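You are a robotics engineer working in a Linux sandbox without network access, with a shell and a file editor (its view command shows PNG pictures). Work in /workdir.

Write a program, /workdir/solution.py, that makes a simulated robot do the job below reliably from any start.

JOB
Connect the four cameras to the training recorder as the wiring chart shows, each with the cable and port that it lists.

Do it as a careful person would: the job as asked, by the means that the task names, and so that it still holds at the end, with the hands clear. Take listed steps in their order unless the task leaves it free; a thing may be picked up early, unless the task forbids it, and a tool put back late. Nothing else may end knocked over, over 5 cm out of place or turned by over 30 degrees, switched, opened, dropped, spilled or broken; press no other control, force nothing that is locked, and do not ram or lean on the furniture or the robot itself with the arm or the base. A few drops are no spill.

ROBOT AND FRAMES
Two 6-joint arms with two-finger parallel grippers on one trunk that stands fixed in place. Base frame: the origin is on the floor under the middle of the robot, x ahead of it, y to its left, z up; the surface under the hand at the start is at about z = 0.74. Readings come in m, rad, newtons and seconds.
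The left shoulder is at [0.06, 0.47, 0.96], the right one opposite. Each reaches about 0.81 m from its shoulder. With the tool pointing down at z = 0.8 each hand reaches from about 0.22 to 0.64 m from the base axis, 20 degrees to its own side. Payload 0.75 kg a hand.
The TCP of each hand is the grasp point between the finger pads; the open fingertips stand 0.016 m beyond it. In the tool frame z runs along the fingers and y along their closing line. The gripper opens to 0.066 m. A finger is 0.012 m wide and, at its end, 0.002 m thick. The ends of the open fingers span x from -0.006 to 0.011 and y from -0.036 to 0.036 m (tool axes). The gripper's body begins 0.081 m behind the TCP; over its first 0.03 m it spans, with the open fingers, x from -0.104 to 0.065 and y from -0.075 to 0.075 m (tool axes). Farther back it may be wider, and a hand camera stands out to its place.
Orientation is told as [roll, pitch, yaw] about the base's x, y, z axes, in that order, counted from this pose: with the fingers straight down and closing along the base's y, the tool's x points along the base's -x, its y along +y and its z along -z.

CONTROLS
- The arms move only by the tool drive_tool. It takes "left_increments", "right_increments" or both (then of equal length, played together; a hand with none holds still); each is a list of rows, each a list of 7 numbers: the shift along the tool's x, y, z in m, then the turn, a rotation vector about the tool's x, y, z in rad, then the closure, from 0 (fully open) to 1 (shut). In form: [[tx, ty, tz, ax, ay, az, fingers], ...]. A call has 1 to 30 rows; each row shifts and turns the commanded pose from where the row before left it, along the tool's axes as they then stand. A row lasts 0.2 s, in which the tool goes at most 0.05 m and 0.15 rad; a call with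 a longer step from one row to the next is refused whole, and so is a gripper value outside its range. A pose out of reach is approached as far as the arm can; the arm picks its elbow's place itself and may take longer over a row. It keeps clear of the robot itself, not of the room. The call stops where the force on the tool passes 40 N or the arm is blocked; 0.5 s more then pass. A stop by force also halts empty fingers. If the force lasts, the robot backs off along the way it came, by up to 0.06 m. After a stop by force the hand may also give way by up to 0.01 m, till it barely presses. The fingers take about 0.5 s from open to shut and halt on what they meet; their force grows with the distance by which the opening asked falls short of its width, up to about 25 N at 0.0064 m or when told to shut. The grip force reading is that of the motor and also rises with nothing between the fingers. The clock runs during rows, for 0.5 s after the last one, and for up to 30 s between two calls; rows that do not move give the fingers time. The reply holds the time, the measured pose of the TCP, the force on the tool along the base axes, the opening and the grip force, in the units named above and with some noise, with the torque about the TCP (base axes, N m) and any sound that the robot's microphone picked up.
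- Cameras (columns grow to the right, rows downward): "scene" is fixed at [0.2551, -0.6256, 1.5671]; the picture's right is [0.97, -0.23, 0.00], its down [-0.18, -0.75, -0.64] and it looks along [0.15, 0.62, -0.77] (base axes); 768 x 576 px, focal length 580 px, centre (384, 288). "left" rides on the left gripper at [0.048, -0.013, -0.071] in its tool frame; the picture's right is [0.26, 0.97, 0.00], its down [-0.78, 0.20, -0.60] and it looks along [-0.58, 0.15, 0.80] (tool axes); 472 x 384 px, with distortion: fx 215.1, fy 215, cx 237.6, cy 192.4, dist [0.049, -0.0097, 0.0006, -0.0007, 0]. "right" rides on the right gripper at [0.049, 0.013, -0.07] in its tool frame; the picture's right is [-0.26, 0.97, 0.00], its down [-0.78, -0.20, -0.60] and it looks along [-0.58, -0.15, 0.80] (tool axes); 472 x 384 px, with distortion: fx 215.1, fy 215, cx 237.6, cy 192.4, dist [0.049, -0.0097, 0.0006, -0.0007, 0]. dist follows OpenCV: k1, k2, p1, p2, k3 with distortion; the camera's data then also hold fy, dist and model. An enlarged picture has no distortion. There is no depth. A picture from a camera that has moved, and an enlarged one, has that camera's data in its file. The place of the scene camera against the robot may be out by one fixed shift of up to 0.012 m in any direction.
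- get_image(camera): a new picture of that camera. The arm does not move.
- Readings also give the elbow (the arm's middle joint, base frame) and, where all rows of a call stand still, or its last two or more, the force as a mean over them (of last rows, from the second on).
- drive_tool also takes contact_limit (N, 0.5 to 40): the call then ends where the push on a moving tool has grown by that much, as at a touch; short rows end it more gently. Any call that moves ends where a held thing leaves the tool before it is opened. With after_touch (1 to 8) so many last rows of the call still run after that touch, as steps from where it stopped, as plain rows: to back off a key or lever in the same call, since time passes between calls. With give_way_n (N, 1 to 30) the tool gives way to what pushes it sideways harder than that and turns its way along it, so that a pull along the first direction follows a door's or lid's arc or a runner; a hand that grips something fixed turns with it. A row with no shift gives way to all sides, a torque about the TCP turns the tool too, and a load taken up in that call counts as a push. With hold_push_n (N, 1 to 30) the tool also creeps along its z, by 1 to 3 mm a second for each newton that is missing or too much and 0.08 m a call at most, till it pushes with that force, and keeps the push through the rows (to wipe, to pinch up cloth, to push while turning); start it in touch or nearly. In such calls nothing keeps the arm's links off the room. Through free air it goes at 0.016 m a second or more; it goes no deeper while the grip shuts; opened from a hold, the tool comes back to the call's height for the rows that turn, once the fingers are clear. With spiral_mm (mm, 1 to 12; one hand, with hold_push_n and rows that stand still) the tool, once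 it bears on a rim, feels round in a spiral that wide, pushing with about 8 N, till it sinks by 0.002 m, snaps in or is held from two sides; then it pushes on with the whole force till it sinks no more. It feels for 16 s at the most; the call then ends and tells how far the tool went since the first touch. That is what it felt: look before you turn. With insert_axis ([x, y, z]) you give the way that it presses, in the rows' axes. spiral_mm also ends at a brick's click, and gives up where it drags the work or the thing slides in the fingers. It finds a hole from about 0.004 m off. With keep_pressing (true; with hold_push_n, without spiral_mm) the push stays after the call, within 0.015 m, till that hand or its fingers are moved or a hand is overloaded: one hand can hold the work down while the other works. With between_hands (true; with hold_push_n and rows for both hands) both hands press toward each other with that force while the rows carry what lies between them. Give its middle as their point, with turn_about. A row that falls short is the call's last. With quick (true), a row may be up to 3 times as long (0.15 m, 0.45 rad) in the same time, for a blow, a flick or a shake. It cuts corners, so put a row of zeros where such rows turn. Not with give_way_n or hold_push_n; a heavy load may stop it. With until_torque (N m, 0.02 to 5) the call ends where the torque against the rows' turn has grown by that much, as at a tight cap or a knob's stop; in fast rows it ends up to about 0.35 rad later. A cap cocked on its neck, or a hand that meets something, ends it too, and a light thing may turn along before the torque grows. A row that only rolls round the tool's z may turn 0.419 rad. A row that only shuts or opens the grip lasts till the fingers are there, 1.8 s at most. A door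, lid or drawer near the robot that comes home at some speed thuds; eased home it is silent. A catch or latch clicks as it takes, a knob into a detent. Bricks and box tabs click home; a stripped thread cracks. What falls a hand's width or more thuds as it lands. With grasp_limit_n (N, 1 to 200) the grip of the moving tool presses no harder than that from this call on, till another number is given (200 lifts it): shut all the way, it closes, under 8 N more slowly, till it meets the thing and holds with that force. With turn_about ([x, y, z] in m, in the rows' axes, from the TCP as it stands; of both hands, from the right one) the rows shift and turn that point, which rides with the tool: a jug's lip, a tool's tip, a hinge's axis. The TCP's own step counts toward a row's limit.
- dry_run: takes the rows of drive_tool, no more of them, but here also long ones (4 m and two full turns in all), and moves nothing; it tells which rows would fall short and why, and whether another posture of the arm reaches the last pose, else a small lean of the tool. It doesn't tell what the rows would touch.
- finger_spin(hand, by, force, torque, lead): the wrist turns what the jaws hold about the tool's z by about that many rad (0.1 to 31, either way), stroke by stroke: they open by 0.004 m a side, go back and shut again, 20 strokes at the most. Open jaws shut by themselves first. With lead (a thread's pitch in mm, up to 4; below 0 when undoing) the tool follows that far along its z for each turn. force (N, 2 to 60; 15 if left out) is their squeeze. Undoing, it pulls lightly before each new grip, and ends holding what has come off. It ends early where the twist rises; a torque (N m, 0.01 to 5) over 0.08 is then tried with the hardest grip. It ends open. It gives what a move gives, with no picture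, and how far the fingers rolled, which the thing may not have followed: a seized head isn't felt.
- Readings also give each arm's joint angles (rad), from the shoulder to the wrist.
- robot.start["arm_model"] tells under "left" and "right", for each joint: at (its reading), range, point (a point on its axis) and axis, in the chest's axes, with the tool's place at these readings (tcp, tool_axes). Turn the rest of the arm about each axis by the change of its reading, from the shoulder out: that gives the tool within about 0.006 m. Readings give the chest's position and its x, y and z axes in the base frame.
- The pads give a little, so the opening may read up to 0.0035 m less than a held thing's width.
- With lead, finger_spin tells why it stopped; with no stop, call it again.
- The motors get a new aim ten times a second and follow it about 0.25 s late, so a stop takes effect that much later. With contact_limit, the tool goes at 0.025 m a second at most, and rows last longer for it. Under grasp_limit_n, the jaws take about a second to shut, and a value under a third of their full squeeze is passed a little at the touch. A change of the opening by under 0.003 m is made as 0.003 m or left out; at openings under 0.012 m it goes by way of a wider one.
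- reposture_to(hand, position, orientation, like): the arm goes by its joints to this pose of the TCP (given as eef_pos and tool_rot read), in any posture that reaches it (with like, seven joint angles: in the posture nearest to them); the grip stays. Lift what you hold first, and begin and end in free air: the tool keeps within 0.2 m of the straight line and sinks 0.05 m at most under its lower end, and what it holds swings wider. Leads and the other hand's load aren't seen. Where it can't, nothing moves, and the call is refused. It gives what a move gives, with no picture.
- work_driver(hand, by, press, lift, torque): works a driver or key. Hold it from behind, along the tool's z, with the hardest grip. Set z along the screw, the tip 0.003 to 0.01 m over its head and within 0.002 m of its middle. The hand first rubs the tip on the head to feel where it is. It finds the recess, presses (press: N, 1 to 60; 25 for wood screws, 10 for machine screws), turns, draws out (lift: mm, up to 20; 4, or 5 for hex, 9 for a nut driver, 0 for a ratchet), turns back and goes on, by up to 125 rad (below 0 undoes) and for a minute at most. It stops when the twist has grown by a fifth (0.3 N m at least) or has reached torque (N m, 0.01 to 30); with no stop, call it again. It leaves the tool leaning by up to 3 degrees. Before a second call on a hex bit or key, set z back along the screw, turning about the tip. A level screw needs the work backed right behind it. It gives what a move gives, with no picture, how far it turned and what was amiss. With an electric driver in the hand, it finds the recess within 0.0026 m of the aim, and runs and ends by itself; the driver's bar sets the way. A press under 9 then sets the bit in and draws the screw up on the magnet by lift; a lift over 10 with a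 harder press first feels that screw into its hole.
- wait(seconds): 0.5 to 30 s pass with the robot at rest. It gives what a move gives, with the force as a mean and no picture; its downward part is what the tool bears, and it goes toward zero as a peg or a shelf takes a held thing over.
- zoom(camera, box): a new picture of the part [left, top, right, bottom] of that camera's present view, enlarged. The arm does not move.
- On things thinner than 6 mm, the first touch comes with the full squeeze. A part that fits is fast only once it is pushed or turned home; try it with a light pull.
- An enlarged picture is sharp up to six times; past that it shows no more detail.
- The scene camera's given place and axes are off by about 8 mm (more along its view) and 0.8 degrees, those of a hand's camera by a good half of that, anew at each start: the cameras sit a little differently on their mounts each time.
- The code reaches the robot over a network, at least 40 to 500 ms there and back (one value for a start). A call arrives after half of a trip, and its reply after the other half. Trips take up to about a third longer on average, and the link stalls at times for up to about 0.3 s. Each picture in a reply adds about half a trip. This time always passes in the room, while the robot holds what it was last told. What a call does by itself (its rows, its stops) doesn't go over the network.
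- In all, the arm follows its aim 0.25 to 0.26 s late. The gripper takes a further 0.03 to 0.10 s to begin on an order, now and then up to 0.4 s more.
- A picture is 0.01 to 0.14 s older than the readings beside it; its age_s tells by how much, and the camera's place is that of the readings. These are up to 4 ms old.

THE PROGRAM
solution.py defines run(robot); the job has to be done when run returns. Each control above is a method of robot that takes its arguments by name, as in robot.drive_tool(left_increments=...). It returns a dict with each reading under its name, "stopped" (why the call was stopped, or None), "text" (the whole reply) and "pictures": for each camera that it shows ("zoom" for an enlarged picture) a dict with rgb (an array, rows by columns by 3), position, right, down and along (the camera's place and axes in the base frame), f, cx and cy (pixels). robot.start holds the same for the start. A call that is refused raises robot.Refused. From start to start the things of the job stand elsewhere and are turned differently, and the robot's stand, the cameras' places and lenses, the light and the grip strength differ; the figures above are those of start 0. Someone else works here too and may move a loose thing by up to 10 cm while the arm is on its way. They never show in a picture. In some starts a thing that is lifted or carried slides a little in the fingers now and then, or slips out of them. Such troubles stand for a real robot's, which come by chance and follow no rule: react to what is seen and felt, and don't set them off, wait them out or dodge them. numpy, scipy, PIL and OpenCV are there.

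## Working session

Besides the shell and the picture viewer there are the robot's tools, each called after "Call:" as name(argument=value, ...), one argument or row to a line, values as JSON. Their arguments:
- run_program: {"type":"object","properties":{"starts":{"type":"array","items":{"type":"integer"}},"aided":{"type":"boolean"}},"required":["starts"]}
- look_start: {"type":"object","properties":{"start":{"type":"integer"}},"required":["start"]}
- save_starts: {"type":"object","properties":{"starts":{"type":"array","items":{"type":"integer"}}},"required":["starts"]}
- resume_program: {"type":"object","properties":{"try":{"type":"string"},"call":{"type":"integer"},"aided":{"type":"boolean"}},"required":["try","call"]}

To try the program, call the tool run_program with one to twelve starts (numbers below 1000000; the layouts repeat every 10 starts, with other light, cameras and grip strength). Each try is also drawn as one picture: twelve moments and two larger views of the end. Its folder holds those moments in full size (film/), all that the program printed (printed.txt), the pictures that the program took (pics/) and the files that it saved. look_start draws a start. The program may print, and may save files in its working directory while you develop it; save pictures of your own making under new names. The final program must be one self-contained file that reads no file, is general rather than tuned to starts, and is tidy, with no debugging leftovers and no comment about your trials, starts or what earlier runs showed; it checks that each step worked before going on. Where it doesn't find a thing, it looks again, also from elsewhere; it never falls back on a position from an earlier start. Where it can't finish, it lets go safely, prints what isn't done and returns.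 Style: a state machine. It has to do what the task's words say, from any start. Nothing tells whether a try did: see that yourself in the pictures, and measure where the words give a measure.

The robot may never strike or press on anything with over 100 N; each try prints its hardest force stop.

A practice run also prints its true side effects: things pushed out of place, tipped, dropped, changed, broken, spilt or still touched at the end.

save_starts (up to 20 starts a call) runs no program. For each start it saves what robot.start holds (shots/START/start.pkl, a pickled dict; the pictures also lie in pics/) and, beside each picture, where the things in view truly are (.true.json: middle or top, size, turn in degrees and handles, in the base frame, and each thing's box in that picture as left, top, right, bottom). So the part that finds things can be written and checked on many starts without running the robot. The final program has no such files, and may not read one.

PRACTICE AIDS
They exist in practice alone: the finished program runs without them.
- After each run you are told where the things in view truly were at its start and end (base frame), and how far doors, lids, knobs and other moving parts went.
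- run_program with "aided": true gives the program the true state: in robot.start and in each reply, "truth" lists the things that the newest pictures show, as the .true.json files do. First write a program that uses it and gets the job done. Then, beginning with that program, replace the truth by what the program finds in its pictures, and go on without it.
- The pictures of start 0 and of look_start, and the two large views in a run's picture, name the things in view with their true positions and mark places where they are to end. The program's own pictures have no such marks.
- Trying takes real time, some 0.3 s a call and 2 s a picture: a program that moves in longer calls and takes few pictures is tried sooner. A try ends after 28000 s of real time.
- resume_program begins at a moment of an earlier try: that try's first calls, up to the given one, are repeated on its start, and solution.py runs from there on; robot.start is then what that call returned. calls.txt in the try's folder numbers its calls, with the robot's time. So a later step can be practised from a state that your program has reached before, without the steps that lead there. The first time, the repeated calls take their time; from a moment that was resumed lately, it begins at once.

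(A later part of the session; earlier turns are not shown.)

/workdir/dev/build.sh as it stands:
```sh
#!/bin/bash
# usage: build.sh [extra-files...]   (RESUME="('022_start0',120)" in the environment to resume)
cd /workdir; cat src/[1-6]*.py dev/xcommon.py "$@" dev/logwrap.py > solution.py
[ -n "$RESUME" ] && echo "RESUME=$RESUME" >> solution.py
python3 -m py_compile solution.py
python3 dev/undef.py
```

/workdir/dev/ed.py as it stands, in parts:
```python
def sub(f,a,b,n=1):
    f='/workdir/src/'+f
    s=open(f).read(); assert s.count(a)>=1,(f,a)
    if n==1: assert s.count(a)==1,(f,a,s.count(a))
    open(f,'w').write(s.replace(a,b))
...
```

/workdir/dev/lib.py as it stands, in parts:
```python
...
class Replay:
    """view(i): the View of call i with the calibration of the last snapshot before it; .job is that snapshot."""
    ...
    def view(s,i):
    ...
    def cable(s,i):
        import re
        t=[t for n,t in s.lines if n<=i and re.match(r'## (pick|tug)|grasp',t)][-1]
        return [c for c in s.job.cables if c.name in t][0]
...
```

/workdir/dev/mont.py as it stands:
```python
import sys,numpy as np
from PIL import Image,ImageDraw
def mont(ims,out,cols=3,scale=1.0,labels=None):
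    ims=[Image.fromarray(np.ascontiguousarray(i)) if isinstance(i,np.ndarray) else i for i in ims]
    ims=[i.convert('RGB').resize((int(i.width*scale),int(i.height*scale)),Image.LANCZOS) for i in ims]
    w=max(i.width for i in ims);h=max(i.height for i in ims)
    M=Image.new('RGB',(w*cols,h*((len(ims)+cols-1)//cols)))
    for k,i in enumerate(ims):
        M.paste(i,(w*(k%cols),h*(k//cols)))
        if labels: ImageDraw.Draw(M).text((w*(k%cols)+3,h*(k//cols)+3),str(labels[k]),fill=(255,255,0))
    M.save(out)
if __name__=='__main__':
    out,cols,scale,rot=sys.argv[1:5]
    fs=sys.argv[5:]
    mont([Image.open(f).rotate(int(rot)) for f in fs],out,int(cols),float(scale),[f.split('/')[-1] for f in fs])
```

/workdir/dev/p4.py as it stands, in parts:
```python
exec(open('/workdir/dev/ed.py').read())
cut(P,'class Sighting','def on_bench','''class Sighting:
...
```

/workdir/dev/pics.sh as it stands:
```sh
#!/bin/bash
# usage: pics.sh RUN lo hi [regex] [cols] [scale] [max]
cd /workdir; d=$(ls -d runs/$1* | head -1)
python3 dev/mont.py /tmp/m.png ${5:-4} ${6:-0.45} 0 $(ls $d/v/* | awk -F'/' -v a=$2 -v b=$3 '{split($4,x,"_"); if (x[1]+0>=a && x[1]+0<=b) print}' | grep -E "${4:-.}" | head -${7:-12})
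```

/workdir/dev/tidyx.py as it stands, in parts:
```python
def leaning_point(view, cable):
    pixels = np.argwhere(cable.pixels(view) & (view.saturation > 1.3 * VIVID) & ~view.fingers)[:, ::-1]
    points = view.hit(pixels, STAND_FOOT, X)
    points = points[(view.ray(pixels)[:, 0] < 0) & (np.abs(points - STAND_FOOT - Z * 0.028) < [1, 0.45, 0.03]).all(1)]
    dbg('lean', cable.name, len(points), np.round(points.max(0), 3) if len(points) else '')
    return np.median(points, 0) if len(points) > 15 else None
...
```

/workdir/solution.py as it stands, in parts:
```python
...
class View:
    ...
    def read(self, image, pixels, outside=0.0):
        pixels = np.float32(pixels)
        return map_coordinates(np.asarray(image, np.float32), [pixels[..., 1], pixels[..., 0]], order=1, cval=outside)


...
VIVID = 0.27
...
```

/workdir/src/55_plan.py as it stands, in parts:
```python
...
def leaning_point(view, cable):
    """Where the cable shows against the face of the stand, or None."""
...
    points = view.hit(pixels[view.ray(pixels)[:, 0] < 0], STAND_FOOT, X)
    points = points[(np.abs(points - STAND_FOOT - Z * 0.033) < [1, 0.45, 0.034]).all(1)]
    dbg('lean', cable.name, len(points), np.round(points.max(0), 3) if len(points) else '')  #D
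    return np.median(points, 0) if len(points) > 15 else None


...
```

View /tmp/m.png

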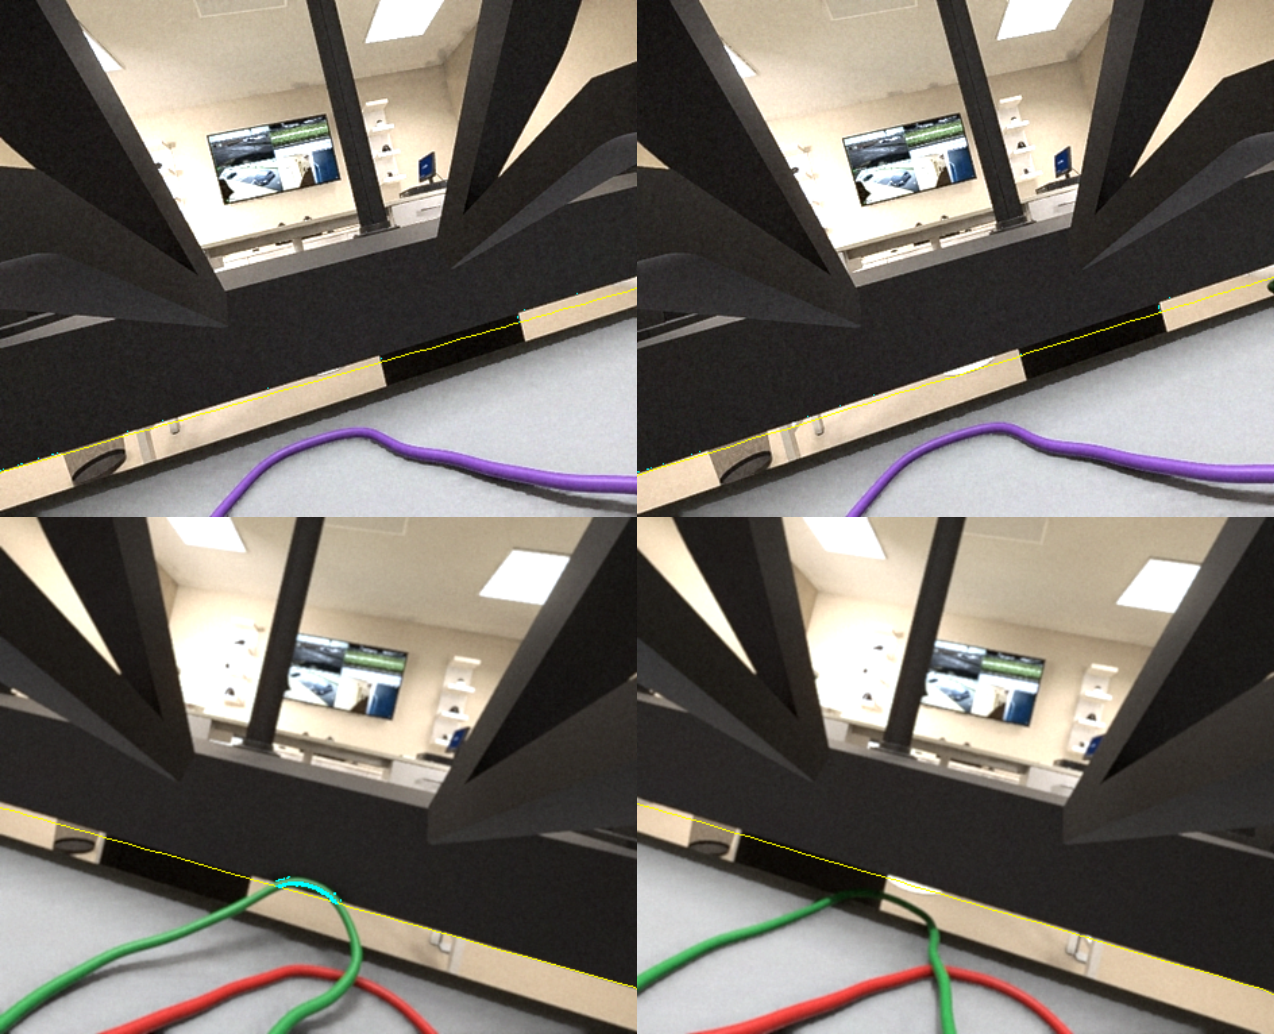

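```bash
cd /workdir && cat > /tmp/e4.py <<'E'
exec(open('/workdir/dev/ed.py').read())
sub(P,'''    pixels = np.argwhere(cable.pixels(view) & (view.saturation > 1.3 * VIVID) & ~view.fingers)[:, ::-1]
''','''    vivid = np.uint8(cable.pixels(view) & (view.saturation > 1.2 * VIVID) & ~view.fingers)
    pixels = np.argwhere(cv2.morphologyEx(vivid, cv2.MORPH_OPEN, np.ones((3, 3))))[:, ::-1]
''')
E
grep -q "1.2 \* VIVID" src/55_plan.py || python3 /tmp/e4.py
cat > /tmp/g.py <<'E'
exec(open('/workdir/dev/lib.py').read())
R=Replay('044_start128'); R.base=456
for i in (459,478,481,500,503,523,526):
    v=R.view(i); print(i,[(c.name,leaning_point(v,c)) for c in R.job.cables if leaning_point(v,c) is not None])
E
python3 /tmp/g.py; echo "TIME_CAP=2200" > dev/cap.py; dev/build.sh dev/cap.py; tail -1 solution.py
```

```text
459 []
478 []
481 [('green', array([0.2, 0.2, 0.8]))]
500 []
503 []
523 []
526 []
    finally: _pk.dump((r.start,r.log,r.snaps),open('log.pkl','wb'))
```

Call:
run_program(
  starts=[130,131,132,133,134,135,136,137,138,139],
)

```text
start 130: the program ran to its end; ended at 1040 s after 562 calls; force stops 0; side effects: none; picture: runs/045_start130/film.png
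truly, at the start (base frame, m): red network cable middle [0.344, 0.314, 0.743]; red plug middle [0.255, 0.158, 0.745], turned 163.0 degrees; red plug middle [0.299, 0.13, 0.745], turned 163.0 degrees; green network cable middle [0.372, -0.231, 0.743]; green plug middle [0.349, -0.048, 0.745], turned -2.0 degrees; green plug middle [0.397, -0.049, 0.745], turned -2.0 degrees; orange network cable middle [0.412, 0.3, 0.745]; orange plug middle [0.391, 0.109, 0.745], turned 179.0 degrees; orange plug middle [0.431, 0.128, 0.745], turned 174.0 degrees; purple network cable middle [0.288, -0.235, 0.743]; purple plug middle [0.254, -0.055, 0.745], turned 4.0 degrees; purple plug middle [0.302, -0.051, 0.745], turned 4.0 degrees
truly, at the end (base frame, m): red network cable middle [0.306, 0.137, 0.755]; red plug middle [0.457, -0.057, 0.772], turned -91.0 degrees; red plug middle [0.457, 0.33, 0.772], turned -88.0 degrees; green network cable middle [0.287, 0.108, 0.752]; green plug middle [0.457, 0.195, 0.772], turned -90.0 degrees; green plug middle [0.457, 0.014, 0.772], turned -90.0 degrees; orange network cable middle [0.279, -0.176, 0.752]; orange plug middle [0.457, -0.275, 0.772], turned -91.0 degrees; orange plug middle [0.455, -0.094, 0.772], turned -89.0 degrees; purple network cable middle [0.303, -0.217, 0.752]; purple plug middle [0.457, -0.022, 0.772], turned -89.0 degrees; purple plug middle [0.456, -0.409, 0.772], turned -92.0 degrees

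start 131: the program ran to its end; ended at 1330 s after 705 calls; force stops 3, the hardest at 40 N; side effects: none; picture: runs/045_start131/film.png
truly, at the start (base frame, m): red network cable middle [0.252, 0.33, 0.743]; red plug middle [0.213, 0.151, 0.745], turned 175.0 degrees; red plug middle [0.26, 0.146, 0.745], turned 175.0 degrees; green network cable middle [0.324, -0.177, 0.744]; green plug middle [0.292, 0.003, 0.745], turned 5.0 degrees; green plug middle [0.34, 0.008, 0.745], turned 2.0 degrees; orange network cable middle [0.307, 0.268, 0.743]; orange plug middle [0.305, 0.084, 0.745], turned -146.0 degrees; orange plug middle [0.345, 0.11, 0.745], turned -146.0 degrees; purple network cable middle [0.266, -0.307, 0.744]; purple plug middle [0.208, -0.122, 0.745], turned 12.0 degrees; purple plug middle [0.242, -0.141, 0.745], turned 23.0 degrees
truly, at the end (base frame, m): red network cable middle [0.313, 0.198, 0.758]; red plug middle [0.457, -0.007, 0.772], turned -92.0 degrees; red plug middle [0.457, 0.38, 0.772], turned -89.0 degrees; green network cable middle [0.403, 0.106, 0.763]; green plug middle [0.457, 0.245, 0.772], turned -90.0 degrees; green plug middle [0.457, 0.064, 0.772], turned 90.0 degrees; orange network cable middle [0.356, -0.029, 0.76]; orange plug middle [0.457, -0.224, 0.772], turned -92.0 degrees; orange plug middle [0.456, -0.044, 0.772], turned -88.0 degrees; purple network cable middle [0.405, -0.091, 0.768]; purple plug middle [0.457, 0.028, 0.772], turned 91.0 degrees; purple plug middle [0.457, -0.359, 0.772], turned -92.0 degrees; teal t-shirt middle [0.321, -0.736, 0.786], its own corners (two of the hem, then the upper outer ends) [[0.364, -0.638, 0.742], [0.346, -0.67, 0.741], [0.281,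 -0.639, 0.771], [0.296, -0.64, 0.744]], the middle of its top edge [0.3, -0.795, 0.819], 12% lying open

start 132: the program ran to its end; ended at 759 s after 463 calls; force stops 0; side effects: none; picture: runs/045_start132/film.png
truly, at the start (base frame, m): red network cable middle [0.287, 0.318, 0.743]; red plug middle [0.247, 0.139, 0.745], turned 160.0 degrees; green network cable middle [0.392, -0.261, 0.745]; green plug middle [0.335, -0.089, 0.745], turned 15.0 degrees; green plug middle [0.381, -0.077, 0.745], turned 15.0 degrees; orange network cable middle [0.422, 0.315, 0.745]; orange plug middle [0.409, 0.171, 0.753], turned 142.0 degrees; orange plug middle [0.411, 0.126, 0.746], turned 153.0 degrees; purple network cable middle [0.323, -0.303, 0.743]; purple plug middle [0.206, -0.161, 0.745], turned 32.0 degrees; purple plug middle [0.246, -0.135, 0.745], turned 32.0 degrees
truly, at the end (base frame, m): red network cable middle [0.304, 0.186, 0.755]; red plug middle [0.457, -0.008, 0.772], turned -90.0 degrees; red plug middle [0.457, 0.38, 0.772], turned -90.0 degrees; green network cable middle [0.278, 0.147, 0.752]; green plug middle [0.457, 0.245, 0.772], turned -90.0 degrees; green plug middle [0.457, 0.064, 0.772], turned -90.0 degrees; orange network cable middle [0.322, -0.16, 0.753]; orange plug middle [0.457, -0.225, 0.772], turned -91.0 degrees; orange plug middle [0.457, -0.044, 0.772], turned -90.0 degrees; purple network cable middle [0.303, -0.168, 0.753]; purple plug middle [0.457, 0.028, 0.772], turned -90.0 degrees; purple plug middle [0.457, -0.36, 0.772], turned -91.0 degrees

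start 133: the program ran to its end; ended at 2236 s after 1209 calls; force stops 4, the hardest at 40 N; side effects: none; picture: runs/045_start133/film.png
truly, at the start (base frame, m): red network cable middle [0.259, 0.229, 0.744]; red plug middle [0.221, 0.047, 0.745], turned 176.0 degrees; red plug middle [0.269, 0.046, 0.745], turned 177.0 degrees; green network cable middle [0.324, -0.207, 0.744]; green plug middle [0.359, -0.03, 0.745], turned -15.0 degrees; green plug middle [0.395, -0.035, 0.745], turned -19.0 degrees; orange network cable middle [0.335, 0.279, 0.744]; orange plug middle [0.394, 0.105, 0.745], turned -156.0 degrees; orange plug middle [0.437, 0.125, 0.745], turned -153.0 degrees; purple network cable middle [0.236, -0.256, 0.744]; purple plug middle [0.196, -0.071, 0.745], turned 8.0 degrees; purple plug middle [0.241, -0.078, 0.745], turned 7.0 degrees
truly, at the end (base frame, m): red network cable middle [0.323, 0.216, 0.771]; red plug middle [0.269, 0.253, 0.763], turned 21.0 degrees; red plug middle [0.456, 0.38, 0.772], turned -89.0 degrees; green network cable middle [0.354, 0.096, 0.757]; green plug middle [0.455, 0.244, 0.772], turned -88.0 degrees; green plug middle [0.455, 0.063, 0.772], turned -88.0 degrees; orange network cable middle [0.366, -0.011, 0.763]; orange plug middle [0.457, -0.224, 0.772], turned -92.0 degrees; orange plug middle [0.456, -0.043, 0.772], turned -92.0 degrees; purple network cable middle [0.241, -0.279, 0.747]; purple plug middle [0.318, -0.071, 0.745], turned -38.0 degrees; purple plug middle [0.457, -0.36, 0.772], turned -91.0 degrees
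Not done: the purple cable's recorder port is not connected.
Not done: the red cable's recorder port is not connected.

start 134: the program ran to its end; ended at 1183 s after 635 calls; force stops 0; side effects: none; picture: runs/045_start134/film.png
truly, at the start (base frame, m): red network cable middle [0.334, 0.234, 0.743]; red plug middle [0.247, 0.072, 0.745], turned 160.0 degrees; red plug middle [0.292, 0.055, 0.745], turned 160.0 degrees; green network cable middle [0.375, -0.237, 0.744]; green plug middle [0.406, -0.057, 0.745], turned -16.0 degrees; green plug middle [0.454, -0.069, 0.745], turned -18.0 degrees; orange network cable middle [0.483, 0.288, 0.805]; orange plug middle [0.391, 0.163, 0.746], turned 162.0 degrees; orange plug middle [0.436, 0.148, 0.746], turned 161.0 degrees; purple network cable middle [0.281, -0.269, 0.744]; purple plug middle [0.239, -0.085, 0.745], turned 7.0 degrees; purple plug middle [0.283, -0.091, 0.745], turned 5.0 degrees
truly, at the end (base frame, m): red network cable middle [0.304, 0.236, 0.752]; red plug middle [0.457, 0.042, 0.772], turned -90.0 degrees; red plug middle [0.457, 0.43, 0.772], turned -89.0 degrees; green network cable middle [0.304, 0.134, 0.755]; green plug middle [0.457, 0.294, 0.772], turned -88.0 degrees; green plug middle [0.457, 0.114, 0.772], turned -89.0 degrees; orange network cable middle [0.322, -0.001, 0.756]; orange plug middle [0.457, -0.175, 0.772], turned -91.0 degrees; orange plug middle [0.455, 0.006, 0.772], turned -90.0 degrees; purple network cable middle [0.306, -0.105, 0.753]; purple plug middle [0.457, 0.078, 0.772], turned -90.0 degrees; purple plug middle [0.457, -0.309, 0.772], turned -92.0 degrees; teal t-shirt middle [0.321, -0.686, 0.786], its own corners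 (two of the hem, then the upper outer ends) [[0.364, -0.588, 0.742], [0.345, -0.62, 0.741], [0.281, -0.59, 0.771], [0.296, -0.59, 0.744]], the middle of its top edge [0.3, -0.745, 0.819], 12% lying open

start 135: the program ran to its end; ended at 698 s after 462 calls; force stops 2, the hardest at 40 N; side effects: none; picture: runs/045_start135/film.png
truly, at the start (base frame, m): red network cable middle [0.364, 0.34, 0.743]; red plug middle [0.297, 0.169, 0.745], turned 166.0 degrees; red plug middle [0.344, 0.157, 0.745], turned 166.0 degrees; green network cable middle [0.455, -0.222, 0.743]; green plug middle [0.439, -0.039, 0.745], turned -3.0 degrees; green plug middle [0.487, -0.041, 0.745], turned -3.0 degrees; orange network cable middle [0.447, 0.273, 0.743]; orange plug middle [0.401, 0.094, 0.745], turned 173.0 degrees; orange plug middle [0.448, 0.088, 0.745], turned 173.0 degrees; purple network cable middle [0.325, -0.27, 0.743]; purple plug middle [0.35, -0.088, 0.745], turned -16.0 degrees; purple plug middle [0.397, -0.101, 0.745], turned -16.0 degrees
truly, at the end (base frame, m): red network cable middle [0.354, 0.186, 0.755]; red plug middle [0.507, -0.008, 0.772], turned -89.0 degrees; red plug middle [0.507, 0.38, 0.772], turned -90.0 degrees; green network cable middle [0.329, 0.16, 0.751]; green plug middle [0.507, 0.245, 0.772], turned -90.0 degrees; green plug middle [0.507, 0.064, 0.772], turned -90.0 degrees; orange network cable middle [0.329, -0.131, 0.753]; orange plug middle [0.507, -0.225, 0.772], turned -90.0 degrees; orange plug middle [0.506, -0.044, 0.772], turned -89.0 degrees; purple network cable middle [0.353, -0.168, 0.753]; purple plug middle [0.507, 0.027, 0.772], turned -88.0 degrees; purple plug middle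 [0.507, -0.36, 0.772], turned -91.0 degrees

start 136: the program ran to its end; ended at 1100 s after 656 calls; force stops 7, the hardest at 40 N; side effects: none; picture: runs/045_start136/film.png
truly, at the start (base frame, m): red network cable middle [0.382, 0.337, 0.743]; red plug middle [0.28, 0.184, 0.745], turned 154.0 degrees; red plug middle [0.323, 0.163, 0.745], turned 154.0 degrees; green network cable middle [0.448, -0.232, 0.743]; green plug middle [0.385, -0.072, 0.745], turned 33.0 degrees; green plug middle [0.425, -0.046, 0.745], turned 33.0 degrees; orange network cable middle [0.317, 0.252, 0.746]; orange plug middle [0.392, 0.085, 0.745], turned -147.0 degrees; orange plug middle [0.432, 0.111, 0.745], turned -147.0 degrees; purple network cable middle [0.271, -0.175, 0.743]; purple plug middle [0.306, 0.006, 0.745], turned -18.0 degrees; purple plug middle [0.351, -0.009, 0.745], turned -18.0 degrees
truly, at the end (base frame, m): red network cable middle [0.388, 0.142, 0.758]; red plug middle [0.507, -0.008, 0.772], turned -89.0 degrees; red plug middle [0.507, 0.379, 0.772], turned -88.0 degrees; green network cable middle [0.362, 0.112, 0.769]; green plug middle [0.506, 0.244, 0.772], turned -88.0 degrees; green plug middle [0.507, 0.064, 0.772], turned -89.0 degrees; orange network cable middle [0.385, -0.036, 0.764]; orange plug middle [0.507, -0.044, 0.772], turned 89.0 degrees; orange plug middle [0.507, -0.224, 0.772], turned 88.0 degrees; purple network cable middle [0.353, -0.166, 0.752]; purple plug middle [0.507, 0.027, 0.772], turned -88.0 degrees; purple plug middle [0.507, -0.36, 0.772], turned -91.0 degrees

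start 137: the program ran to its end; ended at 708 s after 440 calls; force stops 0; side effects: none; picture: runs/045_start137/film.png
truly, at the start (base frame, m): red network cable middle [0.272, 0.256, 0.743]; red plug middle [0.222, 0.079, 0.745], turned 172.0 degrees; red plug middle [0.27, 0.072, 0.745], turned 172.0 degrees; green network cable middle [0.429, -0.195, 0.743]; green plug middle [0.393, -0.043, 0.745], turned 38.0 degrees; green plug middle [0.431, -0.013, 0.745], turned 38.0 degrees; orange network cable middle [0.412, 0.297, 0.744]; orange plug middle [0.38, 0.119, 0.745], turned 175.0 degrees; orange plug middle [0.428, 0.115, 0.745], turned 175.0 degrees; purple network cable middle [0.259, -0.359, 0.743]; purple plug middle [0.232, -0.177, 0.745], turned 1.0 degrees; purple plug middle [0.28, -0.176, 0.745], turned 1.0 degrees
truly, at the end (base frame, m): red network cable middle [0.303, 0.189, 0.754]; red plug middle [0.457, 0.38, 0.772], turned -89.0 degrees; green network cable middle [0.283, 0.169, 0.751]; green plug middle [0.457, 0.245, 0.772], turned -88.0 degrees; green plug middle [0.457, 0.064, 0.772], turned -88.0 degrees; orange network cable middle [0.33, -0.048, 0.754]; orange plug middle [0.457, -0.225, 0.772], turned -90.0 degrees; orange plug middle [0.457, -0.044, 0.772], turned -91.0 degrees; purple network cable middle [0.304, -0.166, 0.754]; purple plug middle [0.457, -0.36, 0.772], turned -91.0 degrees; teal t-shirt middle [0.321, -0.736, 0.786], its own corners (two of the hem, then the upper outer ends) [[0.364, -0.638, 0.742], [0.346, -0.67, 0.741], [0.281, -0.639, 0.771], [0.296, -0.64, 0.744]], the middle of its top edge [0.3, -0.795, 0.819], 12% lying open

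start 138: the program ran to its end; ended at 747 s after 442 calls; force stops 0; side effects: none; picture: runs/045_start138/film.png
truly, at the start (base frame, m): red network cable middle [0.294, 0.219, 0.743]; red plug middle [0.194, 0.064, 0.745], turned 155.0 degrees; red plug middle [0.237, 0.043, 0.745], turned 155.0 degrees; green network cable middle [0.336, -0.179, 0.743]; green plug middle [0.314, 0.004, 0.745], turned -1.0 degrees; green plug middle [0.362, 0.003, 0.745], turned -1.0 degrees; orange network cable middle [0.419, 0.376, 0.744]; orange plug middle [0.373, 0.203, 0.745], turned 164.0 degrees; orange plug middle [0.419, 0.19, 0.745], turned 164.0 degrees; purple network cable middle [0.25, -0.245, 0.743]; purple plug middle [0.253, -0.061, 0.745], turned -9.0 degrees; purple plug middle [0.3, -0.068, 0.745], turned -9.0 degrees
truly, at the end (base frame, m): red network cable middle [0.304, 0.187, 0.754]; red plug middle [0.457, -0.008, 0.772], turned -90.0 degrees; red plug middle [0.457, 0.38, 0.772], turned -89.0 degrees; green network cable middle [0.279, 0.151, 0.755]; green plug middle [0.457, 0.245, 0.772], turned -89.0 degrees; green plug middle [0.457, 0.064, 0.772], turned -91.0 degrees; orange network cable middle [0.285, -0.111, 0.752]; orange plug middle [0.457, -0.224, 0.772], turned -92.0 degrees; orange plug middle [0.457, -0.043, 0.772], turned -91.0 degrees; purple network cable middle [0.303, -0.166, 0.752]; purple plug middle [0.457, 0.028, 0.772], turned -89.0 degrees; purple plug middle [0.457, -0.359, 0.772], turned -91.0 degrees

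start 139: the program ran to its end; ended at 2249 s after 1257 calls; force stops 3, the hardest at 53 N; side effects: none; picture: runs/045_start139/film.png
truly, at the start (base frame, m): red network cable middle [0.222, 0.334, 0.744]; green network cable middle [0.388, -0.323, 0.743]; green plug middle [0.375, -0.149, 0.745], turned 12.0 degrees; green plug middle [0.422, -0.139, 0.745], turned 12.0 degrees; orange network cable middle [0.32, 0.281, 0.744]; orange plug middle [0.38, 0.107, 0.745], turned -156.0 degrees; orange plug middle [0.422, 0.128, 0.745], turned -152.0 degrees; purple network cable middle [0.282, -0.201, 0.743]; purple plug middle [0.291, -0.017, 0.745], turned -10.0 degrees; purple plug middle [0.338, -0.026, 0.745], turned -10.0 degrees
truly, at the end (base frame, m): red network cable middle [0.349, 0.154, 0.759]; red plug middle [0.453, -0.007, 0.772], turned 87.0 degrees; red plug middle [0.457, 0.379, 0.772], turned -88.0 degrees; green network cable middle [0.279, 0.166, 0.753]; green plug middle [0.457, 0.245, 0.772], turned -89.0 degrees; green plug middle [0.457, 0.064, 0.772], turned -90.0 degrees; orange network cable middle [0.354, -0.038, 0.758]; orange plug middle [0.457, -0.224, 0.772], turned -92.0 degrees; orange plug middle [0.457, -0.044, 0.772], turned 90.0 degrees; purple network cable middle [0.304, -0.17, 0.753]; purple plug middle [0.456, 0.027, 0.772], turned -88.0 degrees; purple plug middle [0.457, -0.36, 0.772], turned -91.0 degrees; teal t-shirt middle [0.321, -0.736, 0.786], its own corners (two of the hem, then the upper outer ends) [[0.364, -0.638, 0.742], [0.345, -0.67, 0.741], [0.281, -0.64, 0.771], [0.296, -0.64, 0.744]], the middle of its top edge [0.3, -0.795, 0.819], 12% lying open
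Not done: the red cable's recorder port is not connected.
```

```bash
cd /workdir && python3 dev/brief.py 045_start133 | cut -c1-130
```

```text
== 045_start133
65 Pc R (21,0,9) d21 [.244 -.069] 96 g l e HOME
100 Rc L (21,0,0) d21 [.276 .039] -92 g l e HOME
133 Gc R (25,0,0) r [.358 -.045] 72 g l >(39.10.75.)
155 Gc L (25,-30,-9) d25 [.394 -.021] 60 g l e HOME
190 Oc L (25,0,0) r [.377 .152] -80 g l >(39.-10.-75.)
212 Oc R (21,30,9) d21 [.381 -.022] -88 g l RG >(352.8-47.-58.9) g l RG >(327.1-74.6-81.5) g l e HOME
280 Gp L (25,-42,0) d25 [.462 .09 ] 52 g l e HOME
312 Op L (25,42,17) r [.464 .141] -88
314 tug Op L 3 (8,0,36) [.468 .143] -68. w.0
330 Op L (25,42,17) r [.465 .141] -88
332 tug Op L 9 (25,0,0) [.468 .144] -2. w.0039 >(39.-6.-6.) !stop
352 tug Op L 3 (25,0,0) [.457 .221] -24. w.0062 >(31.-4.-75.)
374 Op L (40,0,0) d40 [.397 .372] 52 g l !stop give up >(43.-12.-6.)
402 Op L (40,0,0) d40 [.446 .316] 32 g l >(33.-12.-75.)
427 Op R (17,0,-9) r [.331 -.047] -152 g l RG >(337.3-56.6171.9) l RG >(337.9-55.2171.9) l >(31.-22.-105.)
468 Op R (25,0,-9) d25 [.338 -.109] 56 g l e HOME
506 Rp R (25,0,0) d25 [.333 -.138] -108 g l >(27.8.9.)
531 Rp L (25,0,0) r [.333 -.018] 16 g l RG >(335.196.616.5) l RG >(333.795.616.5) l >(35.14.3.)
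569 Rp L (-5,0,-35) d40 [.335 .02 ] 28
571 Rp L (25,0,0) d25 [.343 .02 ] 24
574 Rp R (32,0,9) d32 [.337 .027] 32
576 tug Rp R 1 (8,0,0) [.343 .03 ] 36. w.0059 >(27.14.9.)
596 Rp R (25,42,-35) d25 [.268 .072] 112
598 Rp R (25,0,-9) r [.265 .087] 116 g l >(27.2.105.)
620 Rp R (25,0,0) r [.309 .025] 80 g l >(27..105.)
643 tug Rp L 1 (8,0,0) [.309 .027] 72. w.0053 >(35.22.6.)
665 Rp R (21,15,-44) d21 [.266 .025] 152
668 tug Rp R 1 (8,0,0) [.257 .056] 168.
677 Rp R (25,0,0) r [.27 .037] 148 g l >(35.16.9.)
699 Rp R (25,0,-9) r [.3 .057] 124
701 Rp R (40,-15,26) d40 [.297 .068] 124
704 Rp L (21,0,44) d21 [.281 .073] 136
707 Rp R (32,0,17) d32 [.266 .039] 132
716 Rp L (21,15,44) d21 [.3 .056] 124
719 Rp R (32,0,26) d32 [.275 .049] 112
722 Rp L (21,0,44) d21 [.288 .068] 136
725 Rp R (32,0,-9) d32 [.266 .041] 132
727 tug Rp R 3 (8,0,0) [.297 .076] 84. w.0
744 tug Rp R 1 (8,0,0) [.3 .056] 108.
768 tug Rp L 5 (8,0,0) [.463 .093] -10. w.0042 >(35..-9.)
790 Rp R (25,0,-17) r [.295 -.009] 176 g l >(35.8.12.)
814 Rp R (25,0,-17) r [.346 .042] 108
816 Rp R (32,-15,26) d32 [.343 .063] 108
819 Rp L (32,0,0) d32 [.382 .351] -92 g
847 Rp R (25,0,0) d25 [.333 .026] 128 g l >(39.-6.9.)
888 tug Rp L 5 (8,0,0) [.439 .073] -10. w.0036 >(27.18.-12.)
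914 tug Rp L 1 (8,0,0) [.346 .064] 10. !route
940 tug Rp L 7 (8,0,0) [.407 .072] -84. w.0032 >(27.10.-12.)
962 Rp R (25,0,-9) r [.351 .062] 92 g !short
991 Rp R (40,0,26) d40 [.35 .071] 92
993 tug Rp R 3 (8,0,0) [.356 .075] 12.
1018 tug Rp L 9 (8,0,0) [.364 .013] -32.
1044 tug Rp L 1 (8,0,0) [.358 -.004] -124.
1070 tug Rp L 7 (8,0,0) [.362 .002] -28. w.0031 !stop >(33.30.75.) !stop !stop
1109 tug Rp L 7 (8,0,0) [.382 .046] -6. w.0034 >(33.36.6.)
1131 Rp L (25,0,9) r [.322 .118] 156
1133 Rp L (21,30,44) d21 [.31 .12] 152
1137 Rp L (25,0,9) r [.316 .105] 148 g
1153 tug Rp L 1 (8,0,0) [.346 .108] 164.
1162 Rp R (25,0,-26) r [.345 .107] 156
1165 Rp L (25,0,-9) r [.334 .133] 164
1167 tug Rp L 7 (8,0,0) [.325 .112] -76. w.0051 >(39.34.6.) !stop
1188 tug Rp L 1 (8,0,0) [.316 .125] 16. !stop w.0043 >(27.26.9.)
```

View /workdir/runs/045_start133/film.png

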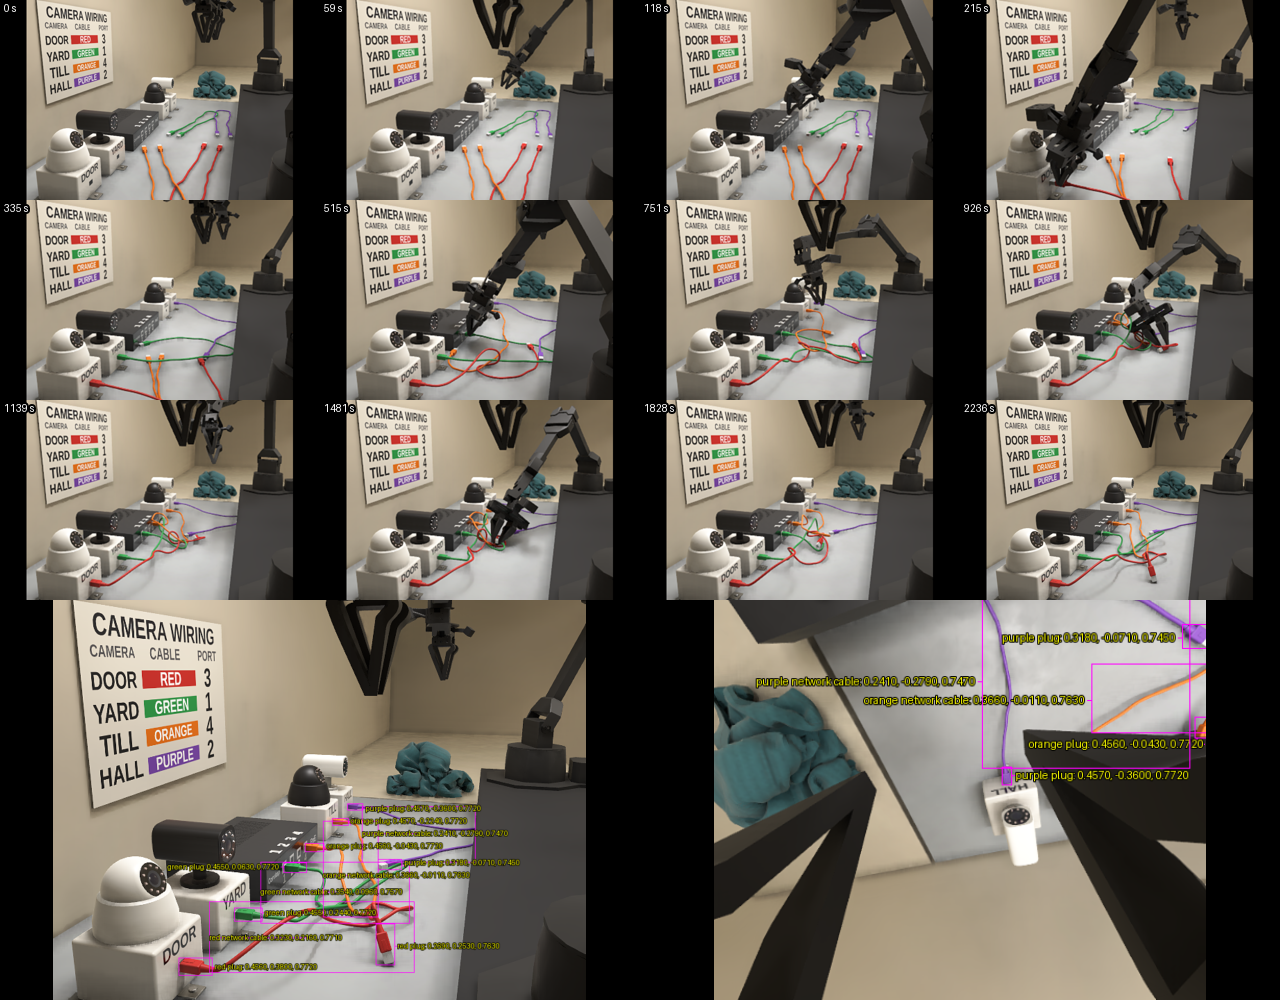

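```bash
cd /workdir && python3 dev/brief.py 045_start139 | cut -c1-130; for s in 130 131 134 136; do python3 dev/brief.py 045_start$s | wc -l; done
```

```text
== 045_start139
86 Rc L (21,-30,-17) d21 [.229 .142] -96 g l e HOME
121 Pc R (21,0,0) d21 [.345 -.017] 80 g l e HOME
159 Oc L (25,0,0) r [.366 .168] -84 g l >(39.-8.-6.)
182 Oc R (25,42,9) d25 [.399 -.005] -84 g l e HOME
218 tug Gc R 3 (8,0,-12) [.379 -.133] 96. !stop w.0066 >(31.16.105.)
240 Gc L (25,0,0) d25 [.313 .159] 100 g l e HOME
275 Gp R (40,-15,0) r [.447 -.19 ] -4 g l >(35.4.6.)
298 Gp L (32,0,0) d32 [.457 -.038] -4 g l e HOME
332 Op R (25,0,0) d25 [.29 -.111] -76 g l e HOME
365 Pp R (40,15,0) d40 [.261 -.046] 76 g l >(33.4.6.)
387 Pp L (25,-15,0) d25 [.322 .043] 68 g l e HOME
440 tug Rp L 1 (8,0,0) [.336 .129] -92. w.0024 >(37.16.-75.)
478 tug Rp L 5 (8,0,0) [.212 .105] 176. w.0035 >(27..-12.)
515 tug Rp R 3 (8,0,-12) [.207 .029] -16. w.0035 >(27.8.12.)
555 tug Rp R 3 (8,0,0) [.207 .073] 168. w.0028 >(29.6.12.)
594 tug Rp R 1 (25,0,0) [.203 .093] 14. w.0038 >(29.18.9.)
633 tug Rp R 1 (25,0,0) [.203 .14 ] 132. w.0035 >(37.16.75.)
657 Rp L (40,30,0) d40 [.2 .23] 124 g l e not home [2.2 -6.9 13.4] RG >(277.223.194.8) l e HOME INSPECT unplugged Rp
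772 tug Rp L 9 (25,0,0) [.499 -.005] -52. w.0042 >(29..-105.)
797 Rp R (25,0,0) d25 [.44 .036] 60
822 Rp L (25,0,17) d25 [.406 .011] -84
847 Rp R (25,0,0) d25 [.44 .035] 60
872 tug Rp L 5 (8,0,0) [.362 .006] -92. w.0028 >(27.6.-12.)
909 Rp R (32,-15,0) d32 [.429 .034] 56
934 tug Rp L 1 (8,0,0) [.315 .102] 112. !route
959 Rp R (25,0,0) d25 [.429 .035] 56
962 Rp L (8,54,0) d40 [.411 .025] -96
987 tug Rp R 3 (8,0,0) [.314 .099] 112. w.0021 >(29.8.12.)
1027 tug Rp R 5 (-12,0,12) [.49 .008] -32. w.0
1062 tug Rp L 7 (8,0,0) [.33 .035] -132. w.0032 >(29.18.-12.)
1100 tug Rp L 5 (8,0,12) [.486 -.006] -52. !stop w.0024 >(43.20.45.) !stop
1139 tug Rp L 9 (8,0,0) [.336 .04 ] -104. w.0038 >(37.14.-75.)
1177 Rp R (-5,0,-17) d32 [.394 .043] 132
1203 Rp R (32,0,0) d32 [.413 .067] 16
1205 tug Rp R 3 (8,0,12) [.451 .051] -4. w.0035 >(37.6.45.)
1244 tug Rp L 7 (8,0,0) [.477 .004] -32. w.0
14
22
27
20
```

View /workdir/runs/045_start139/film.png

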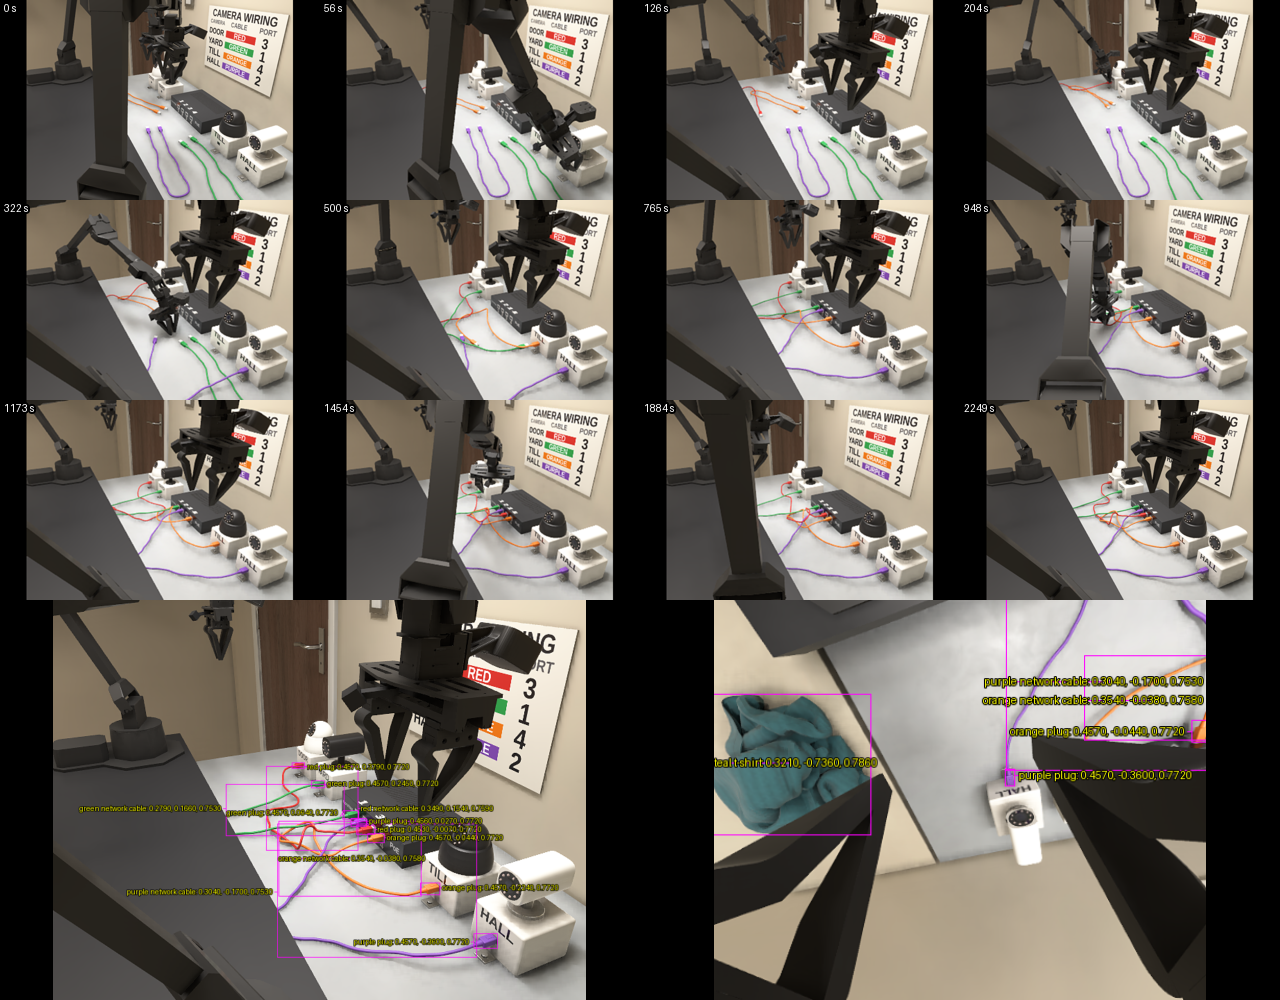

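```bash
cd /workdir && awk -F'[][]' '$2>=657 && $2<=772' runs/045_start139/dbg.txt | grep -v "reconciled\|lean" | cut -c1-190 | head -70; dev/pics.sh 045_start139 715 770 'inspect|align' 4 0.5 12; grep -h "shows" runs/0{39,45}_*/dbg.txt | grep port | awk '{print $NF}' | sort -n | head -30 | tr '\n' ' '
```

```text
[657] ## pick the red cable's recorder port left (40, 30, 0) direct40 [0.2  0.23] 124 6.6
[659] hover [(0, 'roll', -27)]
[659] -- grasp t 1180 cpu 74
[659] grasp the red cable's recorder port (40, 42, -17) [200.4 224.3 745.5] ypr [124.   0.   0.]
[661] lying 113 1.0 [202.2 223.4 747.7] ypr [124.5  -0.2 -28.4]
[661] opening 0.039641053748026706 0 0.007067332
[663] lying 143 0.99 [202.  223.1 748.3] ypr [124.8   0.  -28.4]
[665] down [ 0.4  0.4  0.4  0.6 -2.1  1.9]
[667] -- lift t 1191 cpu 74
[667] width 0.0129
[669] held 38 0.58 [2.  0.3 1. ] ypr [7.6 9.2 3.2] w 0.0129
[669] held 83 0.89 [ 8.5  1.2 -0.2] ypr [ 3.  -0.6  2. ] w 0.0129
[669] -- carry t 1193 cpu 75
[671] -- align t 1204 cpu 75
[673] held 52 0.68 [ 8.4  0.9 -0.3] ypr [ 2.  -0.1  2.8] w 0.0129
[673] held 52 0.68 [ 8.4  0.9 -0.3] ypr [ 2.  -0.1  2.8] w 0.0129
[673] socket 0.85 43 1.0 [474.   -2.6 771.2] ypr [ 1.1 -0.1 -0. ] tip [-26.9  -5.4  -3.9]
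[675] socket [] 0 0.0 [473.8  -2.6 771.3] ypr [1. 0. 0.] tip [-11.1  -5.2  -2.8]
[675] -- enter t 1208 cpu 76
[682] enter [-3.8  0.4  4.6] [0.9 0.2 3.3] [ 0.9 -3.2 14.3] [ 1.2 -3.1  1.2] [ 1.2 -5.7 12.1] [ 1.5 -2.6 -0.4] [ 2.2 -5.6 13.7]
[682] -- seat t 1225 cpu 76
[683] shove 5 [ 2.3 -6.4 13.6] [-0.2  0.2  0.3] [-18.7, 20.5, 7.6]
[684] -- withdraw t 1229 cpu 76
[684] ## not home [ 2.2 -6.9 13.4]
[687] -- align t 1232 cpu 76
[689] held 27 0.36 [ 7.4  0.1 -0.5] ypr [0.3 0.8 1.9] w 0.0129
[689] held 46 0.73 [ 4.6  0.2 -4.3] ypr [ 1.9 13.5 -0.5] w 0.0129
[689] -- regrip t 1235 cpu 77
[689] ## regrip
[689] ## lay down  [277.  223.1 745.5] ypr [94.8  0.   0. ]
[693] slid [-3.7 -0.7  2.1 -0.1 -1.3 -0.1] 0.0136
[695] -- lift t 1250 cpu 78
[695] width 0.0129
[697] held 53 0.44 [-0.5  1.1 -0.1] ypr [ 1.9 -3.2 -1.8] w 0.0129
[697] held 61 0.69 [ 4.1 -0.6  1.6] ypr [0.4 0.6 0.2] w 0.0129
[697] -- carry t 1252 cpu 78
[698] -- align t 1259 cpu 79
[700] held 56 0.73 [ 5.8 -0.   1.1] ypr [0.7 0.2 0.4] w 0.0129
[700] socket 0.69 50 1.0 [474.3  -2.5 771.2] ypr [ 1.1 -0.  -0.1] tip [-24.9  -5.1  -4. ]
[702] socket [] 0 0.0 [474.2  -2.6 771.3] ypr [1.1 0.  0. ] tip [-11.2  -5.2  -3.8]
[702] -- enter t 1262 cpu 79
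[706] enter [-3.1  0.7  5.4] [-0.5 -0.   1.8] [-0.1 -0.3  1.2] [ 2.7 -0.5  0.5]
[706] -- seat t 1270 cpu 79
[707] shove 5 [ 5.2 -0.3  0.7] [-0.  -0.2  0.1] [-14.5, 16.3, 7.3]
[708] shove 6 [ 6.6 -0.6  0.3] [-0.1 -0.1  0.3] [-20.6, 23.3, 8.3]
[709] shove 10 [ 8.1 -0.5  0.2] [0.1 0.  0.4] [-25.1, 24.1, 7.6]
[710]    [text] heard: snap
[710] shove 14 [12.  -0.4  0.6] [-0.  -0.4  0.1] [-17.8, 6.9, 4.4]
[712] pressed [12.5 -0.2  0.6]
[713] -- release t 1282 cpu 79
[713] ## home the red cable's recorder port [12.5 -0.3  0.8] face -0.1
[715] -- survey t 1286 cpu 79
[715] -- check_stand t 1286 cpu 79
[721] -- inspect t 1310 cpu 79
[725] shows the purple cable's camera 0.92
[728] shows the orange cable's camera 0.64
[731] shows the orange cable's recorder port 0.61
[731] shows the red cable's recorder port 0.37
[734] shows the purple cable's recorder port 0.57
[734] shows the red cable's recorder port 0.36
[737] shows the red cable's recorder port 0.36
[740] shows the red cable's recorder port 0.44
[743] shows the green cable's recorder port 0.67
[743] shows the red cable's recorder port 0.36
[747] shows the green cable's camera 0.93
[750] shows the red cable's camera 0.81
[750] ## unplugged the red cable's recorder port
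[750] -- survey t 1360 cpu 80
[752] survey left 0 0.11 [('red', 6.1, 0.41, 0.034, 96)]
[754] survey left 0 -0.11 [('red', 4.5, 0.451, -0.018, -148)]
0.36 0.36 0.36 0.37 0.44 0.5 0.53 0.57 0.58 0.59 0.59 0.6 0.61 0.61 0.62 0.62 0.62 0.63 0.63 0.63 0.64 0.64 0.65 0.65 0.66 0.67 0.68 0.68 0.68 0.68 
```

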